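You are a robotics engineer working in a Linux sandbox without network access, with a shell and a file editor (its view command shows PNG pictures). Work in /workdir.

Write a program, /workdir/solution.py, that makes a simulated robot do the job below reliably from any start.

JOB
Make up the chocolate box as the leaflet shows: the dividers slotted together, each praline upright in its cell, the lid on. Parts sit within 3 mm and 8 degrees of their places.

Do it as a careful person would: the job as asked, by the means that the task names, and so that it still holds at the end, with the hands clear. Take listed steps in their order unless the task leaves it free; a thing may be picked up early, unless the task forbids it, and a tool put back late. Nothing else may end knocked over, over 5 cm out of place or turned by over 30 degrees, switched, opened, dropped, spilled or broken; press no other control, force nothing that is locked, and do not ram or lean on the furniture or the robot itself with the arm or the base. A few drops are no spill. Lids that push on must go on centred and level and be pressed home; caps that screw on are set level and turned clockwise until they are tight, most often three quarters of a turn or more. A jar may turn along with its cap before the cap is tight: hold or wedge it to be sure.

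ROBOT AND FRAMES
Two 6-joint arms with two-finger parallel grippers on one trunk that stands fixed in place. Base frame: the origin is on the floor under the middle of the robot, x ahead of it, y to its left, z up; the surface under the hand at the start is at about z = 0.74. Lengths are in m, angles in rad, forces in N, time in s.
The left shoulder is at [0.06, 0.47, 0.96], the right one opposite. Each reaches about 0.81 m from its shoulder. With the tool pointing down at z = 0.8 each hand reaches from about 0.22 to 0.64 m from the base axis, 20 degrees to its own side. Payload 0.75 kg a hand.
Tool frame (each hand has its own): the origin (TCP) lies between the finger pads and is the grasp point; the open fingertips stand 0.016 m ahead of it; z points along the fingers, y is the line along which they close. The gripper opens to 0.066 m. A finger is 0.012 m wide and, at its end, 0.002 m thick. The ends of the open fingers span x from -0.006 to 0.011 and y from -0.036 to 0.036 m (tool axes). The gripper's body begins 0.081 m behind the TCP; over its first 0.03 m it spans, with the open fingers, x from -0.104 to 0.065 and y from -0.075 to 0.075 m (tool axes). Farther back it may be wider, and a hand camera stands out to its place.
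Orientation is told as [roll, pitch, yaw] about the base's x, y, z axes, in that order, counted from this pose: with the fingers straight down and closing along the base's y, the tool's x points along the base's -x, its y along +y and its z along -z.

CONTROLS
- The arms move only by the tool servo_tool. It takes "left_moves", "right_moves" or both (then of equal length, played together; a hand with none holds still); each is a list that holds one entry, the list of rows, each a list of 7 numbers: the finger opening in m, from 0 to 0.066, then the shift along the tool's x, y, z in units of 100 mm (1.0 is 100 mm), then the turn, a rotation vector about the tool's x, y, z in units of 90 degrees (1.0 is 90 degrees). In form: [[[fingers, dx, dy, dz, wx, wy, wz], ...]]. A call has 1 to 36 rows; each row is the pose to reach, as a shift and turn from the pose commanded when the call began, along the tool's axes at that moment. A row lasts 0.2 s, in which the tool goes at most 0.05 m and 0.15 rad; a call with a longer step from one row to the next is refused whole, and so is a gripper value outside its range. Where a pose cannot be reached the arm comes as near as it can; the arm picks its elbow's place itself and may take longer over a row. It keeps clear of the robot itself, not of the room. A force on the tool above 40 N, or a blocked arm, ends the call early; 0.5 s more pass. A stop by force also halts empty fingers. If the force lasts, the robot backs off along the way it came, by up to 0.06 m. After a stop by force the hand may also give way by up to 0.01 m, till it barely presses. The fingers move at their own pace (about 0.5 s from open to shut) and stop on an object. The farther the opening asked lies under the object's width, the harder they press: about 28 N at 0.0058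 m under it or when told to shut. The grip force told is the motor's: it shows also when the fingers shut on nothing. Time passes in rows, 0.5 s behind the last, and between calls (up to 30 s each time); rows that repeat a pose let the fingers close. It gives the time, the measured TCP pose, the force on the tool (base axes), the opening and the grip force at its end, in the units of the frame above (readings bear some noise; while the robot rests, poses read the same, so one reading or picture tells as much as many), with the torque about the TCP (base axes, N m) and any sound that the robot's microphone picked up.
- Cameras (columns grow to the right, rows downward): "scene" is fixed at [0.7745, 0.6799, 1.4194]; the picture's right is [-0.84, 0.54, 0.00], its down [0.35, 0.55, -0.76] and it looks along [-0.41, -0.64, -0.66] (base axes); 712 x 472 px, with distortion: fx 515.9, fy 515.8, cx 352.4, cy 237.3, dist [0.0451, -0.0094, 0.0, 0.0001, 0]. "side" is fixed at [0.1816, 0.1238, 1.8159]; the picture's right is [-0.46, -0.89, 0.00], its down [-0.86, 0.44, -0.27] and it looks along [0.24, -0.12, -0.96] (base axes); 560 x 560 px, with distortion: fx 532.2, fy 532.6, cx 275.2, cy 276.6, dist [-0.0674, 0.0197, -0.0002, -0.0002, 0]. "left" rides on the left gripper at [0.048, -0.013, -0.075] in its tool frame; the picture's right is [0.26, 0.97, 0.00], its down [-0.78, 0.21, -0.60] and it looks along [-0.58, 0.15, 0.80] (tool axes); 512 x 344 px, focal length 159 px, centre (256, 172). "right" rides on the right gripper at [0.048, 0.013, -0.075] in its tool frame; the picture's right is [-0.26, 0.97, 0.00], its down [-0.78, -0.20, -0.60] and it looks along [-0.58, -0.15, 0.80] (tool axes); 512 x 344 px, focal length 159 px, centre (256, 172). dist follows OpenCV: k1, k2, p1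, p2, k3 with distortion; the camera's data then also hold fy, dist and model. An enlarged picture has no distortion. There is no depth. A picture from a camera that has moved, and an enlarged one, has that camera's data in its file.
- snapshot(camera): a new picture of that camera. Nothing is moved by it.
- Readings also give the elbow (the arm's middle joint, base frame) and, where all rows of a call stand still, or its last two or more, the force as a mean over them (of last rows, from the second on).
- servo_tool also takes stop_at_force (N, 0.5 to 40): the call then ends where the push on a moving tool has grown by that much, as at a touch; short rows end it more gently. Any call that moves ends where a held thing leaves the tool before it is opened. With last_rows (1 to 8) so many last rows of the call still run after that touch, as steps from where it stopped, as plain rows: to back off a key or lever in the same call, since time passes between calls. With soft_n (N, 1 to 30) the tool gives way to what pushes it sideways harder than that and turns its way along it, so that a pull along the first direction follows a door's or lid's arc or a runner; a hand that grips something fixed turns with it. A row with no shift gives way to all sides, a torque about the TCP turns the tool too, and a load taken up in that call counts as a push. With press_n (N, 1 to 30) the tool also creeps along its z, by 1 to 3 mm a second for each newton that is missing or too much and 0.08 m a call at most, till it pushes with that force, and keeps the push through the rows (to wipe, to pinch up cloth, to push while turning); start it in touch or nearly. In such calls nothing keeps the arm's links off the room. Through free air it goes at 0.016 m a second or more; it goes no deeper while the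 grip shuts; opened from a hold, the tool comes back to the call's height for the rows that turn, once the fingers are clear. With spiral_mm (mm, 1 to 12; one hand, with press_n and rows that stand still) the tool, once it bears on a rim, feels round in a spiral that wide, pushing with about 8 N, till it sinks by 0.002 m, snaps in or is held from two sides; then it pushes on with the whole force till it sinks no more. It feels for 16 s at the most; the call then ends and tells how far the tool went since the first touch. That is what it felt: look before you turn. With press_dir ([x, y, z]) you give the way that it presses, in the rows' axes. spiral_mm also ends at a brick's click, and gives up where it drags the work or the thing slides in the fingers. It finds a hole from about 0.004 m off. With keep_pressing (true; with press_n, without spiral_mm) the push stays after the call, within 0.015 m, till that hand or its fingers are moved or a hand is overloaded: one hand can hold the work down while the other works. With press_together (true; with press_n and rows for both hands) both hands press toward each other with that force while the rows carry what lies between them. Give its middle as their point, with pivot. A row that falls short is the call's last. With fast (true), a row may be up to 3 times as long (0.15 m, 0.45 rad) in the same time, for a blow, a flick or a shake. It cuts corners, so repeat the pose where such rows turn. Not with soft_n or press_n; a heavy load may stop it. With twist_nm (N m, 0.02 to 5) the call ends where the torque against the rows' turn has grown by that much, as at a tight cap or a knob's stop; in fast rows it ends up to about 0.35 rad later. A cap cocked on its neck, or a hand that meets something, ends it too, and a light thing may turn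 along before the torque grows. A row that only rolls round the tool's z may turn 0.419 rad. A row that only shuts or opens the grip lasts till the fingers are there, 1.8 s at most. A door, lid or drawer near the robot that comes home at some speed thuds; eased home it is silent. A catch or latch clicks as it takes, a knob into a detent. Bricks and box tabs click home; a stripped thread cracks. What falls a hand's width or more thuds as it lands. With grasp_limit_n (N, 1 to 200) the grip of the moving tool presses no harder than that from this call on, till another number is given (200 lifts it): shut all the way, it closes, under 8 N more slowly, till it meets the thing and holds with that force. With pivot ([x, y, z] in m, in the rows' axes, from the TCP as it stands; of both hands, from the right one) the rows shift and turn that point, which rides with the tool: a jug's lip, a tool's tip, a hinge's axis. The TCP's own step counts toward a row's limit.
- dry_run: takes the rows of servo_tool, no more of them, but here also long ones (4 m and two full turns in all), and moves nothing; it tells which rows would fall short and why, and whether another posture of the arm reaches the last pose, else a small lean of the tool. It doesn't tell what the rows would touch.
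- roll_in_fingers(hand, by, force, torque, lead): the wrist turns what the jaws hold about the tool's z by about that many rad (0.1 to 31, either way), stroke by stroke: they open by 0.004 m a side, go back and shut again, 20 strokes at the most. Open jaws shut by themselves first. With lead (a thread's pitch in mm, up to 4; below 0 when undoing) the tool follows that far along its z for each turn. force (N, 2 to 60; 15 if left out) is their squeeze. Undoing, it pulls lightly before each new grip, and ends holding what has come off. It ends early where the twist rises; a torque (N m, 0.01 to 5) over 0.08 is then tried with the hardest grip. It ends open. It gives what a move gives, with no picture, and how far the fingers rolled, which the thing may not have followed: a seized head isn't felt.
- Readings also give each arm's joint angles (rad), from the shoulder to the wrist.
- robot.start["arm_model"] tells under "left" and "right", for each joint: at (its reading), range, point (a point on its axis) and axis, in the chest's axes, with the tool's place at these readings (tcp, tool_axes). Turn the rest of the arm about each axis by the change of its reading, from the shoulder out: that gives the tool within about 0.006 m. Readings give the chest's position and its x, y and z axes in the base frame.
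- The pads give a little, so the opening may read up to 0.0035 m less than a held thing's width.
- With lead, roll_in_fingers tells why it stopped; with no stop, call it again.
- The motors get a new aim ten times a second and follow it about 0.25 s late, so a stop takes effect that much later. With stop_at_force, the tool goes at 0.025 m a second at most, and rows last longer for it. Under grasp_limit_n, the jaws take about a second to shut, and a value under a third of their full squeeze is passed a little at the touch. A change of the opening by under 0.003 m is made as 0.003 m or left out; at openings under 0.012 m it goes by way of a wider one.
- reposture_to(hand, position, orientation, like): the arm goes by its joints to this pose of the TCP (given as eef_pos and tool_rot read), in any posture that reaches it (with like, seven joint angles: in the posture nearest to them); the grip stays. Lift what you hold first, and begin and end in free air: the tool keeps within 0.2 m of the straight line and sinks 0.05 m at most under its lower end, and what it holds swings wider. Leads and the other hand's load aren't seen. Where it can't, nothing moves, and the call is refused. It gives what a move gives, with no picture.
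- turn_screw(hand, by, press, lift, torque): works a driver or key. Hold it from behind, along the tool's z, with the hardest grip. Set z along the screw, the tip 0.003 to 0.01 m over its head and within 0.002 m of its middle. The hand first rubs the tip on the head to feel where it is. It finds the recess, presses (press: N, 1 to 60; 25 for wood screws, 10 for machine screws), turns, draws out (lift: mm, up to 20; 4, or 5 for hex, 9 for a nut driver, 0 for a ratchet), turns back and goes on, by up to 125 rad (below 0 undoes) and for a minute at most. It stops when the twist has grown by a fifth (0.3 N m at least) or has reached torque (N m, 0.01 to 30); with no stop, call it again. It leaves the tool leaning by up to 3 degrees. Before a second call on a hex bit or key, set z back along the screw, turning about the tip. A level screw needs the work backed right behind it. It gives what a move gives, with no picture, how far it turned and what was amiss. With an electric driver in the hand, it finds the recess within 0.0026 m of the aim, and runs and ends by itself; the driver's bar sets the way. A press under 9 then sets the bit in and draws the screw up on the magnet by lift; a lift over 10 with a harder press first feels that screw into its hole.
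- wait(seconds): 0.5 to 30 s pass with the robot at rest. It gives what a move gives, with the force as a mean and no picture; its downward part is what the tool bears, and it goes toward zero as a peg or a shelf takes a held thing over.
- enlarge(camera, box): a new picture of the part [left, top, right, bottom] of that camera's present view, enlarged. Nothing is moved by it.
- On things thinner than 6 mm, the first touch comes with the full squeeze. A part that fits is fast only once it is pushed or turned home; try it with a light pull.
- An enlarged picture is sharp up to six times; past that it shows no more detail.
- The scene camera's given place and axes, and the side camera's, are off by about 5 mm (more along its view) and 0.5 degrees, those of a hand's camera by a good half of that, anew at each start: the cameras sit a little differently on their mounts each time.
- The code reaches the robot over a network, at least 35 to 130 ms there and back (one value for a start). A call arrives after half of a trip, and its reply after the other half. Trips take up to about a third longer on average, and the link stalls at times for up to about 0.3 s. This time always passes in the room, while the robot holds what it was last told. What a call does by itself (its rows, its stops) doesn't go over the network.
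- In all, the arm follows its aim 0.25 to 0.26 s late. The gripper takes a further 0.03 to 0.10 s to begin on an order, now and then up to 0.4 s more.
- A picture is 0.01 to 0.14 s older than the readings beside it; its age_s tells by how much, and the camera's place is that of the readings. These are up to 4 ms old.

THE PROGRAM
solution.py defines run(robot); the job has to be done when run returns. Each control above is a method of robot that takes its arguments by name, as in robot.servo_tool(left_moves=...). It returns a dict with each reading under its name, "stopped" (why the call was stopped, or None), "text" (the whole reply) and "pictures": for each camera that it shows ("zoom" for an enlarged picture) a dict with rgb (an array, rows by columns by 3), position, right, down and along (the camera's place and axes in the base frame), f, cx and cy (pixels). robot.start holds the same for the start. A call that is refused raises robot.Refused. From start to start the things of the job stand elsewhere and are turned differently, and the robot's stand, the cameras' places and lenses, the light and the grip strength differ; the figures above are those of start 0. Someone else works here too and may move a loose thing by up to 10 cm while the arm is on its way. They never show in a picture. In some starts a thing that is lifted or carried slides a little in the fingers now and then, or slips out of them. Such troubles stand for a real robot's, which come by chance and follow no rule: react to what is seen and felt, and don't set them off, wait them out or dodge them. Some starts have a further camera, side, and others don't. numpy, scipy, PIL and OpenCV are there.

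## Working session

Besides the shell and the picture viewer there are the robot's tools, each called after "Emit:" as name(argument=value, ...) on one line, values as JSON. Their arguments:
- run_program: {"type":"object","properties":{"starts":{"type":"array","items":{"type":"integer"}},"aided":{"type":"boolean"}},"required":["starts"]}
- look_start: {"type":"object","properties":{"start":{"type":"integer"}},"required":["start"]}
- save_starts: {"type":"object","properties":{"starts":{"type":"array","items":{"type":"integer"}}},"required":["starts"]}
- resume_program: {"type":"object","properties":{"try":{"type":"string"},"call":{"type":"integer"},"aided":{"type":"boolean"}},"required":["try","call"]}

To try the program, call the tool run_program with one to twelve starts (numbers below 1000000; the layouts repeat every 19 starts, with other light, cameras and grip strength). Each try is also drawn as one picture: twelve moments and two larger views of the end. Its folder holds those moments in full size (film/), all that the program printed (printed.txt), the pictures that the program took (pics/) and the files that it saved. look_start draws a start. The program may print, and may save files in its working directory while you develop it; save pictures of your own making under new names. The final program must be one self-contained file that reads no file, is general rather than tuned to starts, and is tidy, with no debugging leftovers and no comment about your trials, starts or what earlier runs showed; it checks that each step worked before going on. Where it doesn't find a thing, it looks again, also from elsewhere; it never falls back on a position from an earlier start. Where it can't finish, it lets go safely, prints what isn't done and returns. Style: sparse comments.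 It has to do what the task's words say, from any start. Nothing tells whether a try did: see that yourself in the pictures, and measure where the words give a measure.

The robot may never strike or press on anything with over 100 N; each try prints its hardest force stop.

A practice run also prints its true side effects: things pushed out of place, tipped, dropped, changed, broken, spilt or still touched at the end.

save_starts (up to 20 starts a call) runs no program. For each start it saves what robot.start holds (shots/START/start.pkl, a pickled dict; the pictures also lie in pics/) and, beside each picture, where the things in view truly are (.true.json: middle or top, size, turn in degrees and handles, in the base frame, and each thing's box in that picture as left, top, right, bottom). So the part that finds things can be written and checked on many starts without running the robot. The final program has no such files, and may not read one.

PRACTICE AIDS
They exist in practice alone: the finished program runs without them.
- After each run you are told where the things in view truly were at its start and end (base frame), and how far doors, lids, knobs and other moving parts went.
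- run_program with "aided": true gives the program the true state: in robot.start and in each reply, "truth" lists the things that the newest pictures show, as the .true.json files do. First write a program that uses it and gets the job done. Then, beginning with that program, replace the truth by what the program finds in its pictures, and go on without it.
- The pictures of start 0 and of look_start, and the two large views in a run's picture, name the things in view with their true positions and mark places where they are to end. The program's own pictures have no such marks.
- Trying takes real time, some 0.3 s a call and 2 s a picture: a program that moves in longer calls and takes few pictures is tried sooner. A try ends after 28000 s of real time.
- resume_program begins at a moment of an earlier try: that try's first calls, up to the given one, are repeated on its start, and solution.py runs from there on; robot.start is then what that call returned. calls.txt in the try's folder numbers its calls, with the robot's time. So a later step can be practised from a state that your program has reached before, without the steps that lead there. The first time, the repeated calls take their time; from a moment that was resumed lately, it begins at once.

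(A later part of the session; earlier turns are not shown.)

```bash
cd /workdir && cat src/55_pralines_seen.py src/60_cell.py
```

```text
def along_axis(p, axis):
    """A pose with this z axis."""
    spin = np.cross(UP, axis)
    return Pose(p, turn(spin / (norm(spin) + 1e-9) * np.arccos(np.clip(axis[2], -1, 1))) if axis[2] > -0.9999 else turn([np.pi, 0, 0]))


def directions(count):
    z, angle = np.linspace(1, -1, count), np.arange(count) * 2.39996
    return np.c_[np.sqrt(1 - z * z) * np.cos(angle), np.sqrt(1 - z * z) * np.sin(angle), z]


class Patch:
    """The part of a view around a point, seen straight on, rated for cup and for each dome."""

    SIDE, GRAIN = 84, 0.7 * MM

    def __init__(self, view, point):
        self.eye, distance = view.pose.p, norm(point - view.pose.p)
        self.pose = along_axis(self.eye, (point - self.eye) / distance)
        self.f = distance / self.GRAIN
        u = (np.arange(2 * self.SIDE) - self.SIDE + 0.5) / 2 / self.f
        pixels = view.project(self.pose @ (np.dstack([*np.meshgrid(u, u), np.ones((len(u), len(u)))]) * distance))
        rgb, shown = view.colours(pixels), view.shows(pixels)
        pale = likeness(rgb, WHITE)
        ground = np.percentile(pale[shown & (np.hypot(*np.meshgrid(u, u)) * distance > 0.02)], 70) if shown.mean() > 0.5 else 9
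        maps = {stuff: likeness(rgb, stuff) for stuff in (CUP, RED, GOLD, BLUE)}
        coloured = np.maximum.reduce(list(maps.values()))
        maps[WHITE] = 0.35 * (1 - coloured) + 0.65 * ramp(pale - ground, 0.1, 0.3) * (1 - coloured)
        for stuff in (RED, GOLD, BLUE):
            maps[stuff] = np.maximum(maps[stuff], 0.5 * ramp(rgb.max(-1), 215, 245) * ramp(pale - ground, 0.1, 0.3))
        self.maps = {stuff: cv2.resize(((2 * like - 1) * shown).astype(np.float32), (self.SIDE,) * 2, interpolation=cv2.INTER_AREA)
                     for stuff, like in maps.items()}

    def masks(self, colour, pose):
        """Where the cup and the dome would show."""
        cup, dome = masks = np.zeros((2, self.SIDE, self.SIDE), np.uint8)
        for mask, part in zip(masks, PRALINE[colour]):
            q = self.pose.inv @ (pose @ part.corners)
            pixels = q[:, :2] / q[:, 2:] * self.f + (self.SIDE - 1) / 2
            cv2.fillConvexPoly(mask, cv2.convexHull(np.round(pixels * 8).astype(np.int32)), 1, cv2.LINE_8, 3)
        if (self.eye - pose.p) @ pose.R[:, 2] > 0:
            return cup > dome, dome > 0
        return cup > 0, dome > cup

    def score(self, colour, pose):
        cup, dome = self.masks(colour, pose)
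        return (self.maps[CUP][cup].sum() + self.maps[colour][dome].sum()) * (self.GRAIN / (12.3 * MM)) ** 2 / np.pi

    def match(self, colour, pose):
        """Best score with the praline shifted across the view, and the ray to it there."""
        edge = self.SIDE // 2 - 24
        scores = sum(cv2.matchTemplate(self.maps[stuff], mask[edge:-edge, edge:-edge].astype(np.float32), cv2.TM_CCORR)
                     for stuff, mask in zip((CUP, colour), self.masks(colour, pose)))
        _, best, _, at = cv2.minMaxLoc(scores)
        return best, self.pose.R @ np.r_[(np.array(at) - edge) / self.f, 1]


def nearest_point(eyes, rays, guess):
    """Where the rays meet, leaning on the guess's height."""
    rows = [np.eye(3) - np.outer(ray, ray) / (ray @ ray) for ray in rays]
    prior = np.diag([1e-6, 1e-6, 0.02])
    return np.linalg.solve(sum(rows) + prior, sum(row @ eye for row, eye in zip(rows, eyes)) + prior @ guess)


class Praline:
    """Colour and pose of the praline near a point; real tells whether there is one."""

    def __init__(self, views, point, colours=tuple(DOMES), axes=directions(120), height=5 * MM, others=()):
        patches, found = [Patch(view, point) for view in views], []
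        for colour in colours:
            for axis in axes:
                scores, rays = zip(*[patch.match(colour, along_axis(point, axis)) for patch in patches])
                found.append((sum(scores), colour, axis, rays))
        found.sort(key=lambda each: -each[0])
        self.quality = -9
        for _, colour, axis, rays in found[:4]:
            guess = along_axis(nearest_point([patch.eye for patch in patches], rays, point), axis)
            fit = Fit(views, PRALINE[colour], guess, [CUP, colour], (height, height, height, 0.2, 0.2, 1e-3), (2.5, 1.5, 1), 2 * MM, others)
            quality = np.mean([patch.score(colour, fit.pose) for patch in patches])
            if quality > self.quality:
                self.quality, self.colour, self.pose, self.fit = quality, colour, fit.pose, fit
        self.real = self.quality > 0.45 and self.fit.share > 0.25 or self.fit.share > 0.65


# ---------------------------------------------------------------- the robot at its table

HIGH = 0.87
CALIBRATION_VIEWS = [(0, 0, 0, 0.27), (0.5, 0, 0.8, 0.2), (0.5, 0.25, -1.0, 0.28), (0, 0.1, -1.5, 0.25),
                     (-0.5, 0, -0.8, 0.2), (-0.5, 0.25, 1.0, 0.28), (0, 0.1, 1.5, 0.2), (0, 0.35, 0, 0.22)]


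def lowest(pose):
    return min((pose @ hull)[:, 2].min() for hull in HAND_HULLS + finger_hulls(WIDE))


def corners(shape, pose):
    return pose @ np.vstack([part.corners for part in shape])


def level(pose, z):
    return flat(*pose.p[:2], z, pose.yaw)


def turned_like(pose, model):
    """The one of a symmetric thing's two poses that lies nearer to the model's."""
    return pose if pose.R[:, 0] @ model.R[:, 0] >= 0 else pose @ flat(0, 0, 0, np.pi)


class Cell:
    def __init__(self, robot):
        self.robot = robot
        self.left, self.right = self.arms = [Arm(robot, side) for side in ("left", "right")]
        self.fixed_cameras = [name for name in ("scene", "side") if name in robot.start["pictures"]]
        self.box = None

    def view_of(self, picture, arm=None):
        view = View(picture)
        if arm:
            view.q = arm.chain.joints(view.pose @ arm.given_mount.inv, arm.q)
            view.q = arm.q if view.q is None else view.q
            view.pose = arm.chain.pose(view.q + arm.offsets) @ arm.mount
        self.mask(view, arm)
        PICS.append(dict(picture,rgb=cv2.imencode('.png',picture['rgb'],[16,6])[1],pose=(view.pose.p,view.pose.R),hidden=cv2.imencode('.png',view.hidden)[1],tag=(getattr(self,'tag',''),arm and arm.side),arms=[(a.pose.p,a.pose.R,a.gap) for a in self.arms])); view.n=len(PICS)-1  #DBG
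        return view

    def mask(self, view, arm):
        view.hidden[:] = 0
        for each in self.arms:
            hulls = [view.pose @ arm.mount.inv @ hull for hull in finger_hulls(arm.gap)] if each is arm else each.hulls()
            for hull in hulls:
                if view.depth(hull).min() > (-1 if each is arm else 0):
                    view.paint(view.hidden, hull)

    def look(self, arm):
        return self.view_of(self.robot.snapshot(camera=arm.side)["pictures"][arm.side], arm)

    def look_fixed(self):
        return [self.view_of(self.robot.snapshot(camera=name)["pictures"][name]) for name in self.fixed_cameras]

    def zoom(self, arm, points, margin=8 * MM):
        lens = arm.lens
        lens.pose = arm.camera
        depth = np.maximum(lens.depth(points), 0.04)[:, None]
        pixels, spare = lens.project(points), margin * lens.f / depth
        low, high = np.clip((pixels - spare).min(0), 0, lens.size), np.clip((pixels + spare).max(0), 0, lens.size)
        half = lens.size / 2 * np.clip(((high - low) / lens.size).max(), 1 / 6, 1)
        middle = np.clip((low + high) / 2, half, lens.size - half)
        box = [int(round(v)) for v in (*(middle - half), *(middle + half))]
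        return self.view_of(self.robot.enlarge(camera=arm.side, box=box)["pictures"]["zoom"], arm)

    def viewpoint(self, arm, target, distance, side=0.0, slant=0.0, roll=0.0, ahead=0.15):
        """A pose from which the hand's camera sees the target; more slanted and farther off as the reach demands."""
        for far in distance * np.array([1, 1.25, 1.55, 1.9]):
            spot, poses = arm.mount.p + far * np.array([-np.sin(ahead), 0, np.cos(ahead)]), []
            for lean in np.arange(0, 1.2, 0.05):
                R = about_z(arm.bearing(target) + side) @ turn([0, -lean, 0]) @ pointing_down(roll)
                pose = Pose(target - R @ spot, R)
                if len(poses) <= round(slant / 0.05) and lowest(pose) > TABLE + 0.065 and arm.can(pose, 0.57):
                    poses.append(pose)
            if poses:
                return poses[-1]
        return None

    def travel(self, arm, goal, **options):
        """Up, across and down, clear of everything on the table."""
        reach = 0.015 if min(lowest(goal), lowest(arm.pose)) < TABLE + 0.055 else 0.1
        if norm((goal.p - arm.pose.p)[:2]) < reach and norm(turn_of(goal.R @ arm.pose.R.T)) < 0.15:
            return arm.line(goal, **options)
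        self.rise(arm)
        arm.swing(goal + UP * max(0, HIGH - 0.05 - lowest(goal)))
        if lowest(goal) < HIGH - 0.05:
            arm.line(goal, **options)

    def visit(self, arm, pose):
        """Goes to a viewpoint, if there is one; tells whether the hand got there."""
        try:
            return pose is not None and not self.travel(arm, pose)
        except Stopped:
            return False

    def rise(self, arm):
        missing = HIGH - 0.05 - lowest(arm.pose)
        if missing > 5 * MM:
            arm.line(arm.pose + UP * missing)

    def park(self, arm):
        pose = Pose(arm.chain.shoulder + [0.25, 0, 0.02], pointing_down(0))
        if norm(pose.p - arm.pose.p) > 0.03:
            self.travel(arm, pose)

    def calibrate(self):
        """Finds the box, and from several views of it the joints' offsets and the cameras' mounts."""
        for arm in self.arms:
            self.park(arm)
        candidates = box_candidates(self.look_fixed())
        for _ in range(7):
            for arm in self.arms:
                arm.offsets, arm.mount = np.zeros(6), arm.given_mount
            candidates = candidates or box_candidates(self.survey())
            if candidates:
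                self.box, sightings = candidates.pop(0), []
                # The last round shows that the box has not been moved meanwhile.
                rounds = (self.left, 8, 5), (self.right, 8, 5), (self.left, 2, 1)
                if all(self.calibrate_arm(arm, sightings, views) >= needed for arm, views, needed in rounds):
                    return
                candidates = box_candidates(self.look_fixed()) if len(sightings) > 2 else candidates
        raise Trouble("the box is not found")

    def calibrate_arm(self, arm, sightings, count):
        """Adds sightings of the box; tells how many of them agree with the rest."""
        tips, before, misfit = [], len(sightings), np.zeros(0)
        for number, (side, slant, roll, distance) in enumerate(CALIBRATION_VIEWS[:count]):
            if not self.visit(arm, self.viewpoint(arm, self.box.p + UP * RIM / 2, distance, side, slant, roll)):
                continue
            if count > 2 and len(tips) < 3:
                tips.append(self.zoom(arm, corners(fingertips(arm.gap), arm.pose + arm.pose.R[:, 2] * 0.008), 0))
                self.find_fingertips(arm, tips)
            view = self.look(arm)
            guesses = [self.box] if len(sightings) > before else [c for c in box_candidates([view]) if norm(c.p - self.box.p) < 0.13]
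            fits = [Fit([view], BOX, turned_like(guess, self.box), [RED], FREE, (20, 12, 6, 3), 4 * MM) for guess in guesses]
            fit = max(fits, key=lambda f: f.share, default=None)
            log('cal',arm.side,number,view.n,fit and (fit.pose,round(fit.share,2)))  #DBG
            if fit and fit.share > 0.5:
                view = self.zoom(arm, corners(BOX, fit.pose))
                fit = Fit([view], BOX, fit.pose, [RED], FREE, (4, 2, 1))
                log('   ',view.n,fit.pose,round(fit.share,2),fit.count)  #DBG
                if fit.share > 0.7 and fit.count > 150:
                    spread = np.linalg.inv(fit.info + 1e-3 * np.eye(6)) + np.diag([0.4 * MM] * 3 + [0.08 * DEG] * 3) ** 2
                    sightings.append((arm, view.q, view.pose.inv @ fit.pose, np.linalg.cholesky(np.linalg.inv(spread)).T))
                    misfit = self.adjust(sightings)
                    log('    misfit',misfit.round(1))  #DBG
            if number >= 2 and len(sightings) == before or (misfit > 8).any():
                break
        self.park(arm)
        return 0 if (misfit > 8).any() else (misfit[before:] < 3).sum()

    def find_fingertips(self, arm, views):
        for view in views:
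            view.pose = arm.given_mount
            view.hidden[:] = 1
            for s in (-1, 1):
                view.paint(view.hidden, np.array(cuboid((-14, 18), (s * (arm.gap * 500 - 8), s * (arm.gap * 500 + 12)), (3, 24))) * MM, 0)
        fit = Fit(views, fingertips(arm.gap), Pose(), [DARK], [4 * MM] * 3 + [1e-4] * 3, (5, 3, 1.5, 1), 0.7 * MM)
        log('tips',fit.pose,round(fit.share,2))  #DBG
        arm.mount_guess = (fit.pose.inv @ arm.given_mount, 0.4 * MM) if fit.share > 0.6 else (arm.given_mount, 3 * MM)

    def adjust(self, sightings):
        arms = [arm for arm in self.arms if any(s[0] is arm for s in sightings)]
        scale = np.concatenate([[3 * DEG] * 6 + [arm.mount_guess[1]] * 3 + [0.3 * DEG] * 3 for arm in arms] + [[0.1, 0.1, 0.5]])
        guess = self.box

        def misses(x):
            values = x * scale
            for arm, own in zip(arms, values[:-3].reshape(-1, 12)):
                arm.offsets, arm.mount = own[:6], moved(own[6:]) @ arm.mount_guess[0]
            self.box = flat(*(guess.p[:2] + values[-3:-1]), TABLE, guess.yaw + values[-1])
            return np.concatenate([weight @ ((arm.chain.pose(q + arm.offsets) @ arm.mount @ seen).inv @ self.box).vector
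                                   for arm, q, seen, weight in sightings] + [x])

        x = least_squares(misses, np.zeros(len(scale)), loss="soft_l1", f_scale=2, diff_step=None, ftol=1e-4).x
        return np.sqrt((misses(x)[:-len(x)].reshape(-1, 6) ** 2).mean(1))

    def survey(self, arms=None):
        views = []
        for arm in arms or self.arms:
            for x, y in ((0.3, 0.52), (0.5, 0.52), (0.54, 0.28), (0.4, 0.36), (0.26, 0.33), (0.27, 0.17), (0.34, 0.04), (0.52, 0.05)):
                if self.visit(arm, self.viewpoint(arm, np.array([x, y * arm.outward, TABLE]), 0.3)):
                    views.append(self.look(arm))
            self.park(arm)
        return views
```

```bash
cd /workdir && cat src/70_table.py
```

```text
# ---------------------------------------------------------------- what stands where; the box

TIP = 16 * MM
PAD = np.array([2.5 * MM, 0, TIP])
RESTING = (0.02, 0.02, 6 * MM, 5 * DEG, 5 * DEG, 0.2)
LEVEL = (0.02, 0.02, 0.7 * MM, 0.3 * DEG, 0.3 * DEG, 0.2)


def pinch(x, y, z, yaw, lean=0.0):
    """Tool pose with the fingertips at this point."""
    return Pose([x, y, z], pointing_down(yaw, lean)) @ Pose([0, 0, -TIP])


def apart(a, b):
    """Distance and angle between two poses of a thing whose ends are alike."""
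    change = (b.inv @ turned_like(a, b)).vector
    return norm(change[:3]), norm(change[3:])


def both_ways(pose):
    return [pose, pose @ flat(0, 0, 0, np.pi)]


class Table(Cell):
    def __init__(self, robot):
        super().__init__(robot)
        self.lid, self.dividers, self.sweets, self.packed = None, {LONG: [], SHORT: []}, [], []
        self.holders, self.relief = [], None

    # ------------------------------------------------------------ finding

    def searches(self, arm, near):
        """Sets of pictures of a growing area."""
        views = []
        for side, slant in ((0, 0), (0.6, 0.3), (-0.6, 0.3)):
            if self.visit(arm, self.viewpoint(arm, near, 0.3, side, slant)):
                views.append(self.look(arm))
                yield views
        for each in self.arms:
            self.park(each)
        yield self.survey()

    def close_up(self, arm, shape, guess, stuffs, sigma, reach=(6, 3, 1.5, 1), others=()):
        view = self.zoom(arm, corners(shape, guess))
        fit = Fit([view], shape, guess, stuffs, sigma, reach, others=others)
        log('close',arm.side,view.n,fit.pose,round(fit.share,2),fit.count); keep(view,[(shape,fit.pose)],[fit])  #DBG
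        return fit

    def clear_ground(self, *spared):
        things = [(self.box, 163, 83), (self.lid, 168, 88)]
        things += [(pose, kind.length, 20) for kind, poses in self.dividers.items() for pose in poses]
        clear = (self.front > 0) & (GRID[..., 0] < 0.72) & ~self.leaflet
        for pose, length, width in things:
            if pose is not None and not any(pose is other for other in spared):
                clear &= ~footprint(pose, length + 20, width + 24)
        return clear

    def chart(self, spared=None):
        """Notes how high things stand on the table, but for the praline at spared."""
        heights = np.where(self.mats, BOARD, TABLE) + np.minimum(np.cumsum(self.leaflet, 0) * CELL * 2.2, 0.2)
        heights[~self.clear_ground(self.box) & (self.front > 0) & (GRID[..., 0] < 0.72) & ~self.leaflet] = BOARD + 0.04
        for pose in self.holders:
            heights[footprint(pose, 110, 36) & self.mats] = BOARD + 0.04
        heights[footprint(self.box, 169, 89)] = TABLE + RIM
        for point in self.sweets:
            if spared is None or norm(point - spared) > 0.012:
                heights[np.linalg.norm(GRID - point[:2], axis=-1) < 0.016] = point[2] + 0.013
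        self.relief = heights.astype(np.float32)

    def clearance(self, tool, gap):
        points = tool @ np.vstack([finger_points(gap), HAND_POINTS])
        at = np.clip(np.round((points[:, :2] - GRID[0, 0]) / CELL).astype(int), 0, np.array(GRID.shape[:2]) - 1)
        return (points[:, 2] - self.relief[at[:, 0], at[:, 1]]).min()

    def open_ground(self, arm):
        """Points between the shoulders on level ground with room round them, the handiest first."""
        ground = self.relief
        uneven = (cv2.morphologyEx(ground, cv2.MORPH_GRADIENT, np.ones((3, 3))) > 0) | (ground > BOARD + MM)
        uneven |= (self.front < 0.02) | (np.abs(GRID[..., 1]) > abs(arm.chain.shoulder[1]))
        room = cv2.distanceTransform((~uneven).astype(np.uint8), cv2.DIST_L2, 3) * CELL
        value = np.minimum(room, 0.07) - 2 * (np.linalg.norm(GRID - arm.chain.shoulder[:2], axis=-1) - 0.43) ** 2
        value -= 0.02 * np.abs(GRID[..., 1] - 0.25 * arm.outward) + (room < 0.02)
        for _ in range(6):
            at = np.unravel_index(value.argmax(), value.shape)
            value[np.linalg.norm(GRID - GRID[at], axis=-1) < 0.05] = -9
            yield np.r_[GRID[at], ground[at]]

    def let_go(self, arm):
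        """Sets down what the hand still holds, and parks it."""
        if arm.opening == 0 and arm.gap > 0.3 * MM:
            self.chart()
            point = next(self.open_ground(arm))
            self.travel(arm, pinch(*point + UP * 0.017, arm.bearing(point)))
            arm.grip(0.04)
        self.rise(arm)
        arm.opening = WIDE
        self.park(arm)

    def box_in(self, views):
        for guess in [self.box] + box_candidates(views, bool(self.packed)):
            fit = Fit(views, BOX, turned_like(guess, self.box), [RED], FREE, (8, 4, 2), 4 * MM, self.contents(guess))
            if fit.share > 0.55 and not (self.lid and norm(fit.pose.p - self.lid.p) < 0.06):
                return level(fit.pose, fit.pose.p[2])
        return None

    def find_box(self, arm):
        for views in self.searches(arm, self.box.p):
            guess = self.box_in(views)
            if guess:
                self.box = guess
                self.visit(arm, self.viewpoint(arm, guess.p + UP * RIM / 2, 0.22))
                fit = self.close_up(arm, BOX, guess, [RED], FREE, others=self.contents(guess))
                if fit.share > 0.6:
                    self.box = fit.pose
                    return
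        raise Trouble("the box is not found")

    def sweets_in(self, views):
        views = [copy(view) for view in views]
        for view in views:
            view.hidden = view.hidden.copy()
            for shape, pose in ((BOX, self.box), (LID, self.lid)):
                if pose and view.depth(corners(shape, pose)).min() > 0:
                    view.paint(view.hidden, corners(shape, pose))
        return praline_candidates(views, self.clear_ground())

    def contents(self, box):
        return [(shape, box @ place) for shape, place in self.packed]

    def lid_in(self, views):
        guesses = [guess + UP * rise for guess in lid_candidates(views) if self.packed or norm(guess.p - self.box.p) > 0.06
                   for rise in ((0,) if norm(guess.p - self.box.p) > 0.1 else (0, 0.012, 0.024))]
        fits = [Fit(views, LID, guess, [RED], RESTING, (8, 5, 3, 2), 4 * MM) for guess in guesses]
        return max((fit for fit in fits if fit.share > 0.35), key=lambda fit: fit.count).pose if any(fit.share > 0.35 for fit in fits) else None

    def find_dividers(self, views, kind):
        self.dividers[kind] = []
        clear = self.clear_ground(self.lid) & (np.linalg.norm(GRID - self.left.chain.shoulder[:2], axis=-1) < 0.66)
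        if self.lid:
            clear &= ~footprint(self.lid, 184, 60)
        guesses = divider_candidates(views, kind.length, clear)[:1 if kind is LONG else 3]
        self.dividers[kind] = [Fit(views, kind, guess, [SHINE], STANDING, (3, 2), 3 * MM).pose for guess in guesses]

    def take_stock(self):
        views = self.survey()
        own = [view for view in views if view.pose.p[1] > -0.05]
        self.front = table_front(views)
        self.mats, self.leaflet = ground_marks(views)
        self.mats &= ~footprint(self.box, 185, 105)
        self.lid = self.lid_in(own)
        self.find_dividers(own, LONG)
        self.find_dividers(own, SHORT)
        self.holders = self.dividers[LONG] + self.dividers[SHORT]
        self.sweets = self.sweets_in(views)
        log('stock',.16-self.front[0,340],self.lid,list(self.dividers.values()),np.array(self.sweets)[:,:2].round(3).tolist())  #DBG

    # ------------------------------------------------------------ the box

    def standing_things(self):
        taken = ~self.clear_ground(self.box)
        for sweet in self.sweets[:9]:
            taken |= np.linalg.norm(GRID - sweet[:2], axis=-1) < 0.022
        return taken

    def work_spot(self):
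        """A place on the bare table where both hands reach all of the box."""
        taken = (self.standing_things() | self.mats | (self.front < 4 * MM)).astype(np.float32)
        left, right = (arm.chain.shoulder[:2] for arm in self.arms)
        facing = np.arctan2(GRID[..., 1] - left[1], GRID[..., 0] - left[0])

        def score(mean):
            R = about_z(mean.yaw)[:2, :2]
            to_left = np.max([np.linalg.norm(GRID + R @ [x, 0] - left, axis=-1) for x in (-0.04, 0.04)], 0)
            to_right = np.max([np.linalg.norm(GRID + R @ c - right, axis=-1) for c in np.array(cuboid((-0.06, 0.06), (-0.02, 0.02), (0,)))[:, :2]], 0)
            cost = (np.maximum(to_left - 0.53, 0) / 0.03) ** 2 + (np.maximum(to_right - 0.6, 0) / 0.06) ** 2 + (wrap(mean.yaw - facing, np.pi) / 0.8) ** 2
            return 8 - cost - 3000 * mean(taken, border(163, 83, -99, 4)) - 30 * mean(taken, border(163, 83, -99, 14))

        value, spot = matches(score, TABLE, 1, 0, np.arange(0, 180, 7.5) * DEG)[0]
        log('spot',spot,value)  #DBG
        if value < -8:
            raise Trouble("there is no room for the box")
        return spot

    def bring_box(self, arm):
        for _ in range(6):
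            try:
                self.find_box(arm)
                distance, angle = apart(self.box, self.spot)
                if distance < 0.012 and angle < 6 * DEG:
                    return
                self.carry_box(arm, self.spot)
            except Stopped:
                self.let_go(arm)
        raise Trouble("the box could not be brought within reach")

    def carry_box(self, arm, spot):
        walls = [(x, y, 0) for x in range(-50, 51, 20) for y in (-40.25, 40.25)] + cuboid((-80.25, 80.25), (-10, 10), (90,))
        depth, opening = (8 * MM, 0.013) if self.packed else (14 * MM, 0.03)
        options = []
        for x, y, yaw in walls:
            for lean in np.arange(0, 0.65, 0.1):
                for back in (0, 180):
                    grip = pinch(x * MM, y * MM, RIM - depth, (yaw + back) * DEG, lean)
                    for goal in both_ways(spot) + [flat(*spot.p + [0.06, 0, 0], self.box.yaw)]:
                        stretch = max(arm.stretch(self.box @ grip), arm.stretch(goal @ grip))
                        cost = (np.hypot(x, y) / 50) ** 2 + (lean / 0.3) ** 2 + (max(stretch - 0.53, 0) / 0.03) ** 2
                        cost += abs(wrap(goal.yaw - self.box.yaw)) + 50 * (apart(goal, spot)[0] > 0.01)
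                        options += [(cost, grip, goal)] if stretch < 0.58 else []
        options.sort(key=lambda option: option[0])
        for _, grip, goal in options:
            spin = wrap(goal.yaw - self.box.yaw)
            way = [flat(*(self.box.p + (goal.p - self.box.p) * k), self.box.yaw + spin * k) for k in np.linspace(0, 1, 7)]
            if all(arm.can(pose @ grip + UP * 0.03, 0.59) for pose in way):
                break
        else:
            raise Trouble("the box is out of reach")
        taken = self.standing_things()
        lift = UP * (0.04 if any((footprint(pose, 175, 95) & taken).any() for pose in way) else 0.018)
        log('carry',grip,goal,lift)  #DBG
        arm.opening = 0.03
        self.travel(arm, self.box @ grip + UP * 0.03)
        fit = self.close_up(arm, BOX, self.box, [RED], STANDING, others=self.contents(self.box))
        arm.opening = opening
        if fit.share < 0.5:
            return
        arm.line(fit.pose @ grip + UP * 0.018, fit.pose @ grip)
        arm.trim(fit.pose @ grip, within=(1.5, 1.5, 1.5))
        arm.grip(0, grasp_limit_n=200)
        log('wall',arm.gap)  #DBG
        if 0.4 * MM < arm.gap < 4 * MM:
            arm.line(arm.pose + lift, *[pose @ grip + lift for pose in way[1:]])
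            arm.line(goal @ grip + UP * MM, step=0.008)
            self.box = goal
        arm.grip(min(opening, 0.02))
        arm.line(arm.pose + UP * 0.035)
        arm.opening = WIDE

    def station(self):
        """Sets the right hand's camera beside the box."""
        for side in (0, 0.3, -0.3):
            pose = self.viewpoint(self.right, self.box.p + UP * RIM, 0.33, side, 0.45, ahead=0.45)
            self.right.opening = WIDE
            if pose and (norm(pose.p - self.right.pose.p) < 0.03 or self.visit(self.right, pose)):
                return
        raise Trouble("there is no view of the box")

    def track_box(self, view, things=()):
        """Fits the box near where it was last seen."""
        guess, others = level(self.box, TABLE), self.contents(self.box) + list(things)
        fit = Fit([view], BOX, guess, [RED], LEVEL, (8, 4, 2, 1), others=others)
        if fit.share < 0.72:
            nearby = [guess @ Pose(shift) for shift in np.array(cuboid((-9, 9), (-6, 6), (0,))) * MM]
            fit = max(fit, Fit.best([view], BOX, nearby, [RED], LEVEL, (8, 4, 2, 1), others=others), key=lambda each: each.count)
        log('  watch',view.n,fit.pose,round(fit.share,2),fit.count); keep(view,[(BOX,fit.pose)],[fit])  #DBG
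        return fit

    def watch(self, things=()):
        """Both hands' views of the box and of things at it, in the left arm's frame; None if the box is gone."""
        views, poses = [], []
        points = np.vstack([corners(BOX, self.box)] + [corners(*thing) for thing in things])
        for arm in self.arms:
            view = self.zoom(arm, points)
            fit = self.track_box(view, things)
            if fit.share < 0.5:
                return None
            views.append(view)
            poses.append(fit.pose)
        self.box = poses[0]
        views[1].pose = poses[0] @ poses[1].inv @ views[1].pose
        self.mask(views[1], self.right)
        return views

    def overlook(self, poses, things=()):
        """Watches the box and things in it (box axes), with the left hand at the first of poses() that it reaches."""
        for _ in range(3):
            self.left.opening = WIDE
            if any(pose and self.left.can(pose, 0.6) and self.visit(self.left, pose) for pose in poses()):
                views = self.watch([(shape, self.box @ place) for shape, place in things])
                if views:
                    return views
                self.recover_box()
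        raise Trouble("the box is not seen")

    def recover_box(self):
        """Finds the box with the right hand and sets it back, while the left one waits aside."""
        self.park(self.left)
        self.bring_box(self.right)
        self.station()
```

```bash
cd /workdir && cat src/75_dividers.py
```

```text
# ---------------------------------------------------------------- dividers

LONG_PLACE = flat(0, 0, FLOOR, 0)
SHORT_PLACES = [flat(x * MM, 0, FLOOR, np.pi / 2) for x in (0, 40, -40)]
IN_HOLDER = (1 * MM, 2 * MM, 0.5 * MM, 1.5 * DEG, 0.1 * DEG, 1.5 * DEG)
IN_HAND = (4 * MM, 0.5 * MM, 4 * MM, 2 * DEG, 4 * DEG, 0.5 * DEG)
KNOWN_IN_HAND = (0.3 * MM, 0.4 * MM, 0.2 * MM, 0.3 * DEG, 0.2 * DEG, 0.4 * DEG)
IN_BOX = (0.5 * MM, 3 * MM, 3 * MM, 2 * DEG, 1 * DEG, 3 * DEG)
ENTRY = RIM - FLOOR


def shifted(pose, lengthwise=(0,), up=(0,)):
    return [pose @ Pose([x * MM, 0, z * MM]) for x in lengthwise for z in up]


def drawn_to_end(view, pose):
    """A short divider's pose, slid lengthwise to where the view shows its nearer end."""
    shifts, end = np.arange(-20, 20, 0.05) * MM, np.sign((pose.inv @ view.pose.p)[0]) * SHORT.length / 2 * MM
    at, beyond = view.project(pose @ [[x, 0, DIVIDER_HEIGHT] for x in (end, end + np.sign(end) * MM)])
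    scale = norm(beyond - at)
    edge, found = find_edges(view, at[None], (beyond - at)[None] / scale, GOLD, 14 * scale)
    misses = view.project(pose @ [[end + x, 0, DIVIDER_HEIGHT] for x in shifts]) - edge
    return pose @ Pose([shifts[np.linalg.norm(misses, axis=1).argmin()] * found[0], 0, 0])


class DividerStep:
    """The left hand sets one divider, watched by the right hand's camera."""

    def __init__(self, table, kind, place):
        self.table, self.arm, self.kind, self.place = table, table.left, kind, place
        self.held, self.inside, self.lost_at = None, False, None
        self.strict, self.bias, self.along, self.depth = 3, np.zeros(3), kind.along, kind.depth

    def run(self):
        for _ in range(16):
            try:
                if self.holds():
                    if self.enter():
                        self.seat()
                elif not self.inside:
                    self.fetch()
                elif self.correct():
                    return self.table.packed.append((self.kind, self.place))
            except Stopped:
                self.lost_at = self.arm.pose.p
        raise Trouble("a divider could not be set")

    def grasp(self, pose):
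        arm = self.arm
        tool = level(pose, pose.p[2]) @ pinch(self.along, 0, DIVIDER_HEIGHT - self.depth, 0)
        lean = np.clip((arm.stretch(tool) - 0.58) / 0.2, 0, 0.07)
        R = turn(np.cross(tool.p - arm.chain.shoulder, UP) / arm.stretch(tool) * lean)
        return Pose(tool @ [0, 0, TIP], R @ tool.R) @ Pose([0, 0, -TIP])

    def handy(self, pose):
        """The way round in which the hand best reaches it."""
        ways = [way for way in both_ways(pose) if self.arm.can(self.grasp(way) + UP * 0.04, 0.6)]
        if not ways:
            raise Trouble("a divider is out of reach")
        return min(ways, key=lambda way: abs(wrap(way.yaw - self.arm.bearing(way.p))))

    def pinch(self, pose):
        arm, goal = self.arm, self.grasp(pose)
        arm.opening = 0.016
        arm.line(goal + UP * 0.012, goal, step=0.006)
        arm.trim(goal, (0, 0, TIP), (0.8, 0.8, 1.2), 8)
        self.held = Pose((arm.pose.inv @ pose).p * [1, 0, 1], goal.R.T @ level(pose, 0).R)
        arm.grip(0, grasp_limit_n=200)
        log('pinched',round(arm.gap*1e3,2),arm.pose.inv@pose)  #DBG
        return self.holds()

    def holds(self):
        return self.arm.opening == 0 and 0.2 * MM < self.arm.gap < 3.5 * MM

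    def let_go(self):
        arm = self.arm
        arm.grip(0.014)
        arm.line(arm.pose + UP * 0.016, arm.pose + UP * 0.046, step=0.008)

    def fetch(self):
        table, arm, kind = self.table, self.arm, self.kind
        if self.lost_at is not None or not table.dividers[kind]:
            self.search(arm.chain.shoulder + [0.38, -0.15, 0] if self.lost_at is None else self.lost_at)
        pose = self.handy(table.dividers[kind].pop())
        self.lost_at = pose.p
        arm.opening = 0.036
        table.travel(arm, self.grasp(pose) + UP * 0.05)
        for shifts, sigma, reach in ((range(-21, 22, 7), STANDING, (8, 4, 2, 1)), ((0,), IN_HOLDER, (3, 1.5, 1))):
            view = table.zoom(arm, corners(kind, pose), (8 + max(shifts)) * MM)
            fit = Fit.best([view], [*kind, *kind.holder], shifted(pose, shifts), [SHINE, GOLD], sigma, reach)
            log('close',view.n,fit.pose,round(fit.share,2),fit.count); keep(view,[(kind,fit.pose)],[fit])  #DBG
            if fit.share < 0.4:
                return
            pose = fit.pose
            arm.line(self.grasp(pose) + UP * 0.02, step=0.01)
        if self.pinch(pose):
            arm.line(arm.pose + UP * 0.012, step=0.006)
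        else:
            self.let_go()

    def search(self, near):
        self.arm.opening = WIDE
        for views in self.table.searches(self.arm, np.r_[near[:2], TABLE]):
            self.table.find_dividers(views, self.kind)
            if self.table.dividers[self.kind]:
                return self.table.station()
        raise Trouble("a divider is not found")

    def tool(self, height, askew=0):
        return self.table.box @ (self.place + self.bias) @ flat(0, 0, height, askew * self.kind.skew) @ self.held.inv

    def fit(self, views, guesses, sigma):
        table = self.table
        others = [(BOX, table.box)] + [(kind, table.box @ place) for kind, place in table.packed
                                       if kind is not self.kind or norm(place.p - self.place.p) > MM]
        fit = Fit.best(views, self.kind, guesses, [SHINE, GOLD], sigma, others=others)
        log('  fit: hand',self.arm.pose.inv@fit.pose,'place',(table.box@self.place).inv@turned_like(fit.pose,table.box@self.place),round(fit.share,2),fit.count,self.arm.force); [keep(v,[(self.kind,fit.pose)],[fit]) for v in views]  #DBG
        return fit

    def measure(self, sigma):
        """Measures the box and the divider in the hand; tells whether both were seen."""
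        guess = self.arm.pose @ self.held
        views = self.table.watch([(self.kind, guess)])
        if not views:
            return False
        fit = self.fit_held(views, [guess], sigma)
        if fit.share < 0.6 and sigma is IN_HAND:
            tilted = [guess @ moved([0, 0, 0, 0, angle * DEG, 0]) for angle in (-8, 0, 8)]
            lengthwise = (-12, -6, 0, 6, 12) if self.kind is LONG else (0,)
            slid = self.fit_held(views, [pose for each in tilted for pose in shifted(each, lengthwise, (0, -5, 5))], sigma)
            fit = slid if slid.share > fit.share + 0.05 else fit
        if fit.share > 0.4:
            self.held = self.arm.pose.inv @ fit.pose
        if self.kind is SHORT:
            self.find_slot(views)
        return True

    def fit_held(self, views, guesses, sigma):
        if self.kind is SHORT:
            sigma = (0.2 * MM, *sigma[1:])
            guesses = [drawn_to_end(views[0], self.fit(views, guesses, sigma).pose)]
        return self.fit(views, guesses, sigma)

    def find_slot(self, views):
        """Shifts the aim toward where the long divider stands."""
        table = self.table
        others = [(BOX, table.box), (SHORT, self.arm.pose @ self.held)] + table.contents(table.box)[1:]
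        fit = Fit(views, LONG, table.box @ LONG_PLACE, [SHINE, GOLD], (0.5 * MM, 2 * MM, 0.3 * MM, 1 * DEG, 0.2 * DEG, 2 * DEG), (3, 1.5, 1), others=others)
        slot = table.box.inv @ fit.pose @ [self.place.p[0], 0, DIVIDER_HEIGHT / 2]
        log('  slot',slot*1e3,round(fit.share,2),fit.count); [keep(v,[(LONG,fit.pose)],[fit]) for v in views]  #DBG
        if fit.share > 0.5:
            self.bias = np.clip(slot - self.place.p, -1.2 * MM, 1.2 * MM) * [0.5, 1, 0]

    def choose_way(self):
        table, arm, best = self.table, self.arm, None
        for self.place in both_ways(self.place):
            tool = self.tool(0)
            cost = arm.stretch(tool) + 0.02 * tool.R[:, 0] @ (table.box.p - table.right.camera.p)
            if all(arm.can(self.tool(0.04, askew), 0.595) for askew in (0, 1)) and (best is None or cost < best[0]):
                best = cost, self.place
        if best is None:
            raise Trouble("the box is out of reach")
        self.place = best[1]

    def aim(self, height, askew, within):
        """Tells whether it got there; it backs off from what it lands on."""
        arm, goal, middle = self.arm, self.tool(height, askew), self.held @ [0, 0, DIVIDER_HEIGHT / 2]
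        arm.line(goal, step=0.004)
        if (arm.pose @ middle - goal @ middle)[2] > 4.5 * MM:
            log('  blocked',height,goal.inv@arm.pose,arm.force)  #DBG
            arm.line(arm.pose + UP * 0.004)
            return False
        arm.trim(goal, middle, within)
        return True

    def enter(self):
        """Lowers the divider askew between the walls and turns it straight there; tells whether it got in."""
        table, arm = self.table, self.arm
        low = 0.005 if self.kind is LONG else ENTRY - 0.003
        self.choose_way()
        table.travel(arm, self.tool(ENTRY + 0.012, 1))
        if not self.measure(IN_HAND):
            table.recover_box()
            return False
        self.inside = True
        return (self.aim(ENTRY + 0.003, 1, (1.2, 1.2, 1.5)) and self.measure(IN_HAND) and self.aim(ENTRY + 0.003, 1, (1.2, 1.2, 1.5))
                and self.aim(low, 1, (0.9, 0.9, 1)) and self.aim(low, 0, (0.8, 0.8, 1.2)))

    def height(self):
        return ((self.table.box @ self.place).inv @ self.arm.pose @ self.held).p[2]

    def seat(self):
        """Lowers it to the floor, a short one through the slots, and lets go; if it lands on something, lifts it out."""
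        arm = self.arm
        above = 0.0015 if self.kind is LONG else 0.0125
        for _ in range(4):
            arm.line(self.tool(above + 0.001), step=0.004)
            if self.height() > above + 0.006:
                log('  ON TOP',self.height(),arm.force)  #DBG
                return arm.line(arm.pose + UP * 0.025, step=0.005)
            self.measure(KNOWN_IN_HAND)
            if self.aim(above, 0, (0.6, 0.6, 1.2)) and self.kind is SHORT:
                arm.line(self.tool(0.006), step=0.003)
                log('  mouth',(self.table.box @ self.place).inv @ arm.pose @ self.held,arm.force)  #DBG
                arm.trim(self.tool(0.005), self.held.p, (1.2, 1.2, 1.8), 6)
                if self.height() < 0.008:
                    arm.line(self.tool(0.001), step=0.003)
            log('  seat',_,(self.table.box @ self.place).inv @ arm.pose @ self.held,arm.force,round(arm.gap*1e3,2))  #DBG
            if not self.holds() or self.height() < 0.0075:
                break
        return self.let_go() if not self.holds() or self.height() < 0.016 else arm.line(arm.pose + UP * 0.025, step=0.005)

    def outlooks(self):
        box = self.table.box
        above, aside = self.grasp(self.handy(box @ self.place)) + UP * 0.046, box.R[:, 0] * 0.055 * (self.kind is SHORT)
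        return sorted([above + aside, above + -aside], key=self.arm.stretch) + [above]

    def inspect(self):
        """Where the divider stands, from its place."""
        views = self.table.overlook(self.outlooks, [(self.kind, self.place)])
        place = self.table.box @ self.place
        turned = [place @ flat(0, 0, 0, angle * DEG) for angle in (-13, -6, 6, 13) if self.kind is SHORT]
        fit = self.fit(views, shifted(place, up=(0, 5, 10)) + turned, IN_BOX)
        return place.inv @ fit.pose if fit.share > 0.5 else None

    def correct(self):
        """Tells whether the divider sits in its place; if it is off, sets it anew."""
        miss = self.inspect()
        if miss is None:
            raise Trouble("a divider has fallen")
        aside = max(abs((miss @ [x, 0, 0.01])[1]) for x in (-0.04, 0.04))
        log(' CHECK',self.kind.length,miss,round(aside*1e3,1))  #DBG
        centred = self.kind is SHORT or aside < 1.4 * MM and (abs((miss @ [0, 0, 0.01])[1]) < 0.8 * MM or self.strict <= 0)
        if centred and aside < 2.5 * MM and miss.p[2] < 2 * MM and miss.tilt < 6 * DEG:
            return True
        self.strict -= 1
        pose = self.handy(self.table.box @ self.place @ miss)
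        self.place = turned_like(self.place, self.table.box.inv @ pose)
        self.table.travel(self.arm, self.grasp(pose) + UP * 0.03)
        if self.pinch(pose):
            self.seat()
        else:
            self.let_go()
        return False

    def straighten(self):
        """Squares a short divider again that has turned during packing; there is little room between the pralines."""
        arm, self.along, self.depth = self.arm, 10 * MM, 4.5 * MM
        for _ in range(3):
            miss = self.inspect()
            log(' SQUARE',miss,true_miss(self.table,0,self.place))  #DBG
            if miss is None or abs(miss.yaw) < 4 * DEG:
                return
            goal = self.grasp(self.handy(self.table.box @ self.place))
            arm.opening = 0.0122
            self.table.travel(arm, goal + UP * 0.03)
            for pose in (goal + UP * 0.009, goal):
                arm.line(pose, step=0.005)
                arm.trim(pose, (0, 0, TIP), (0.8, 0.6, 1), 10)
            arm.grip(0, grasp_limit_n=200)
            log('  squared',arm.gap,goal.inv@arm.pose)  #DBG
            arm.grip(0.0122)
            arm.line(arm.pose + UP * 0.016, arm.pose + UP * 0.046, step=0.008)
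```

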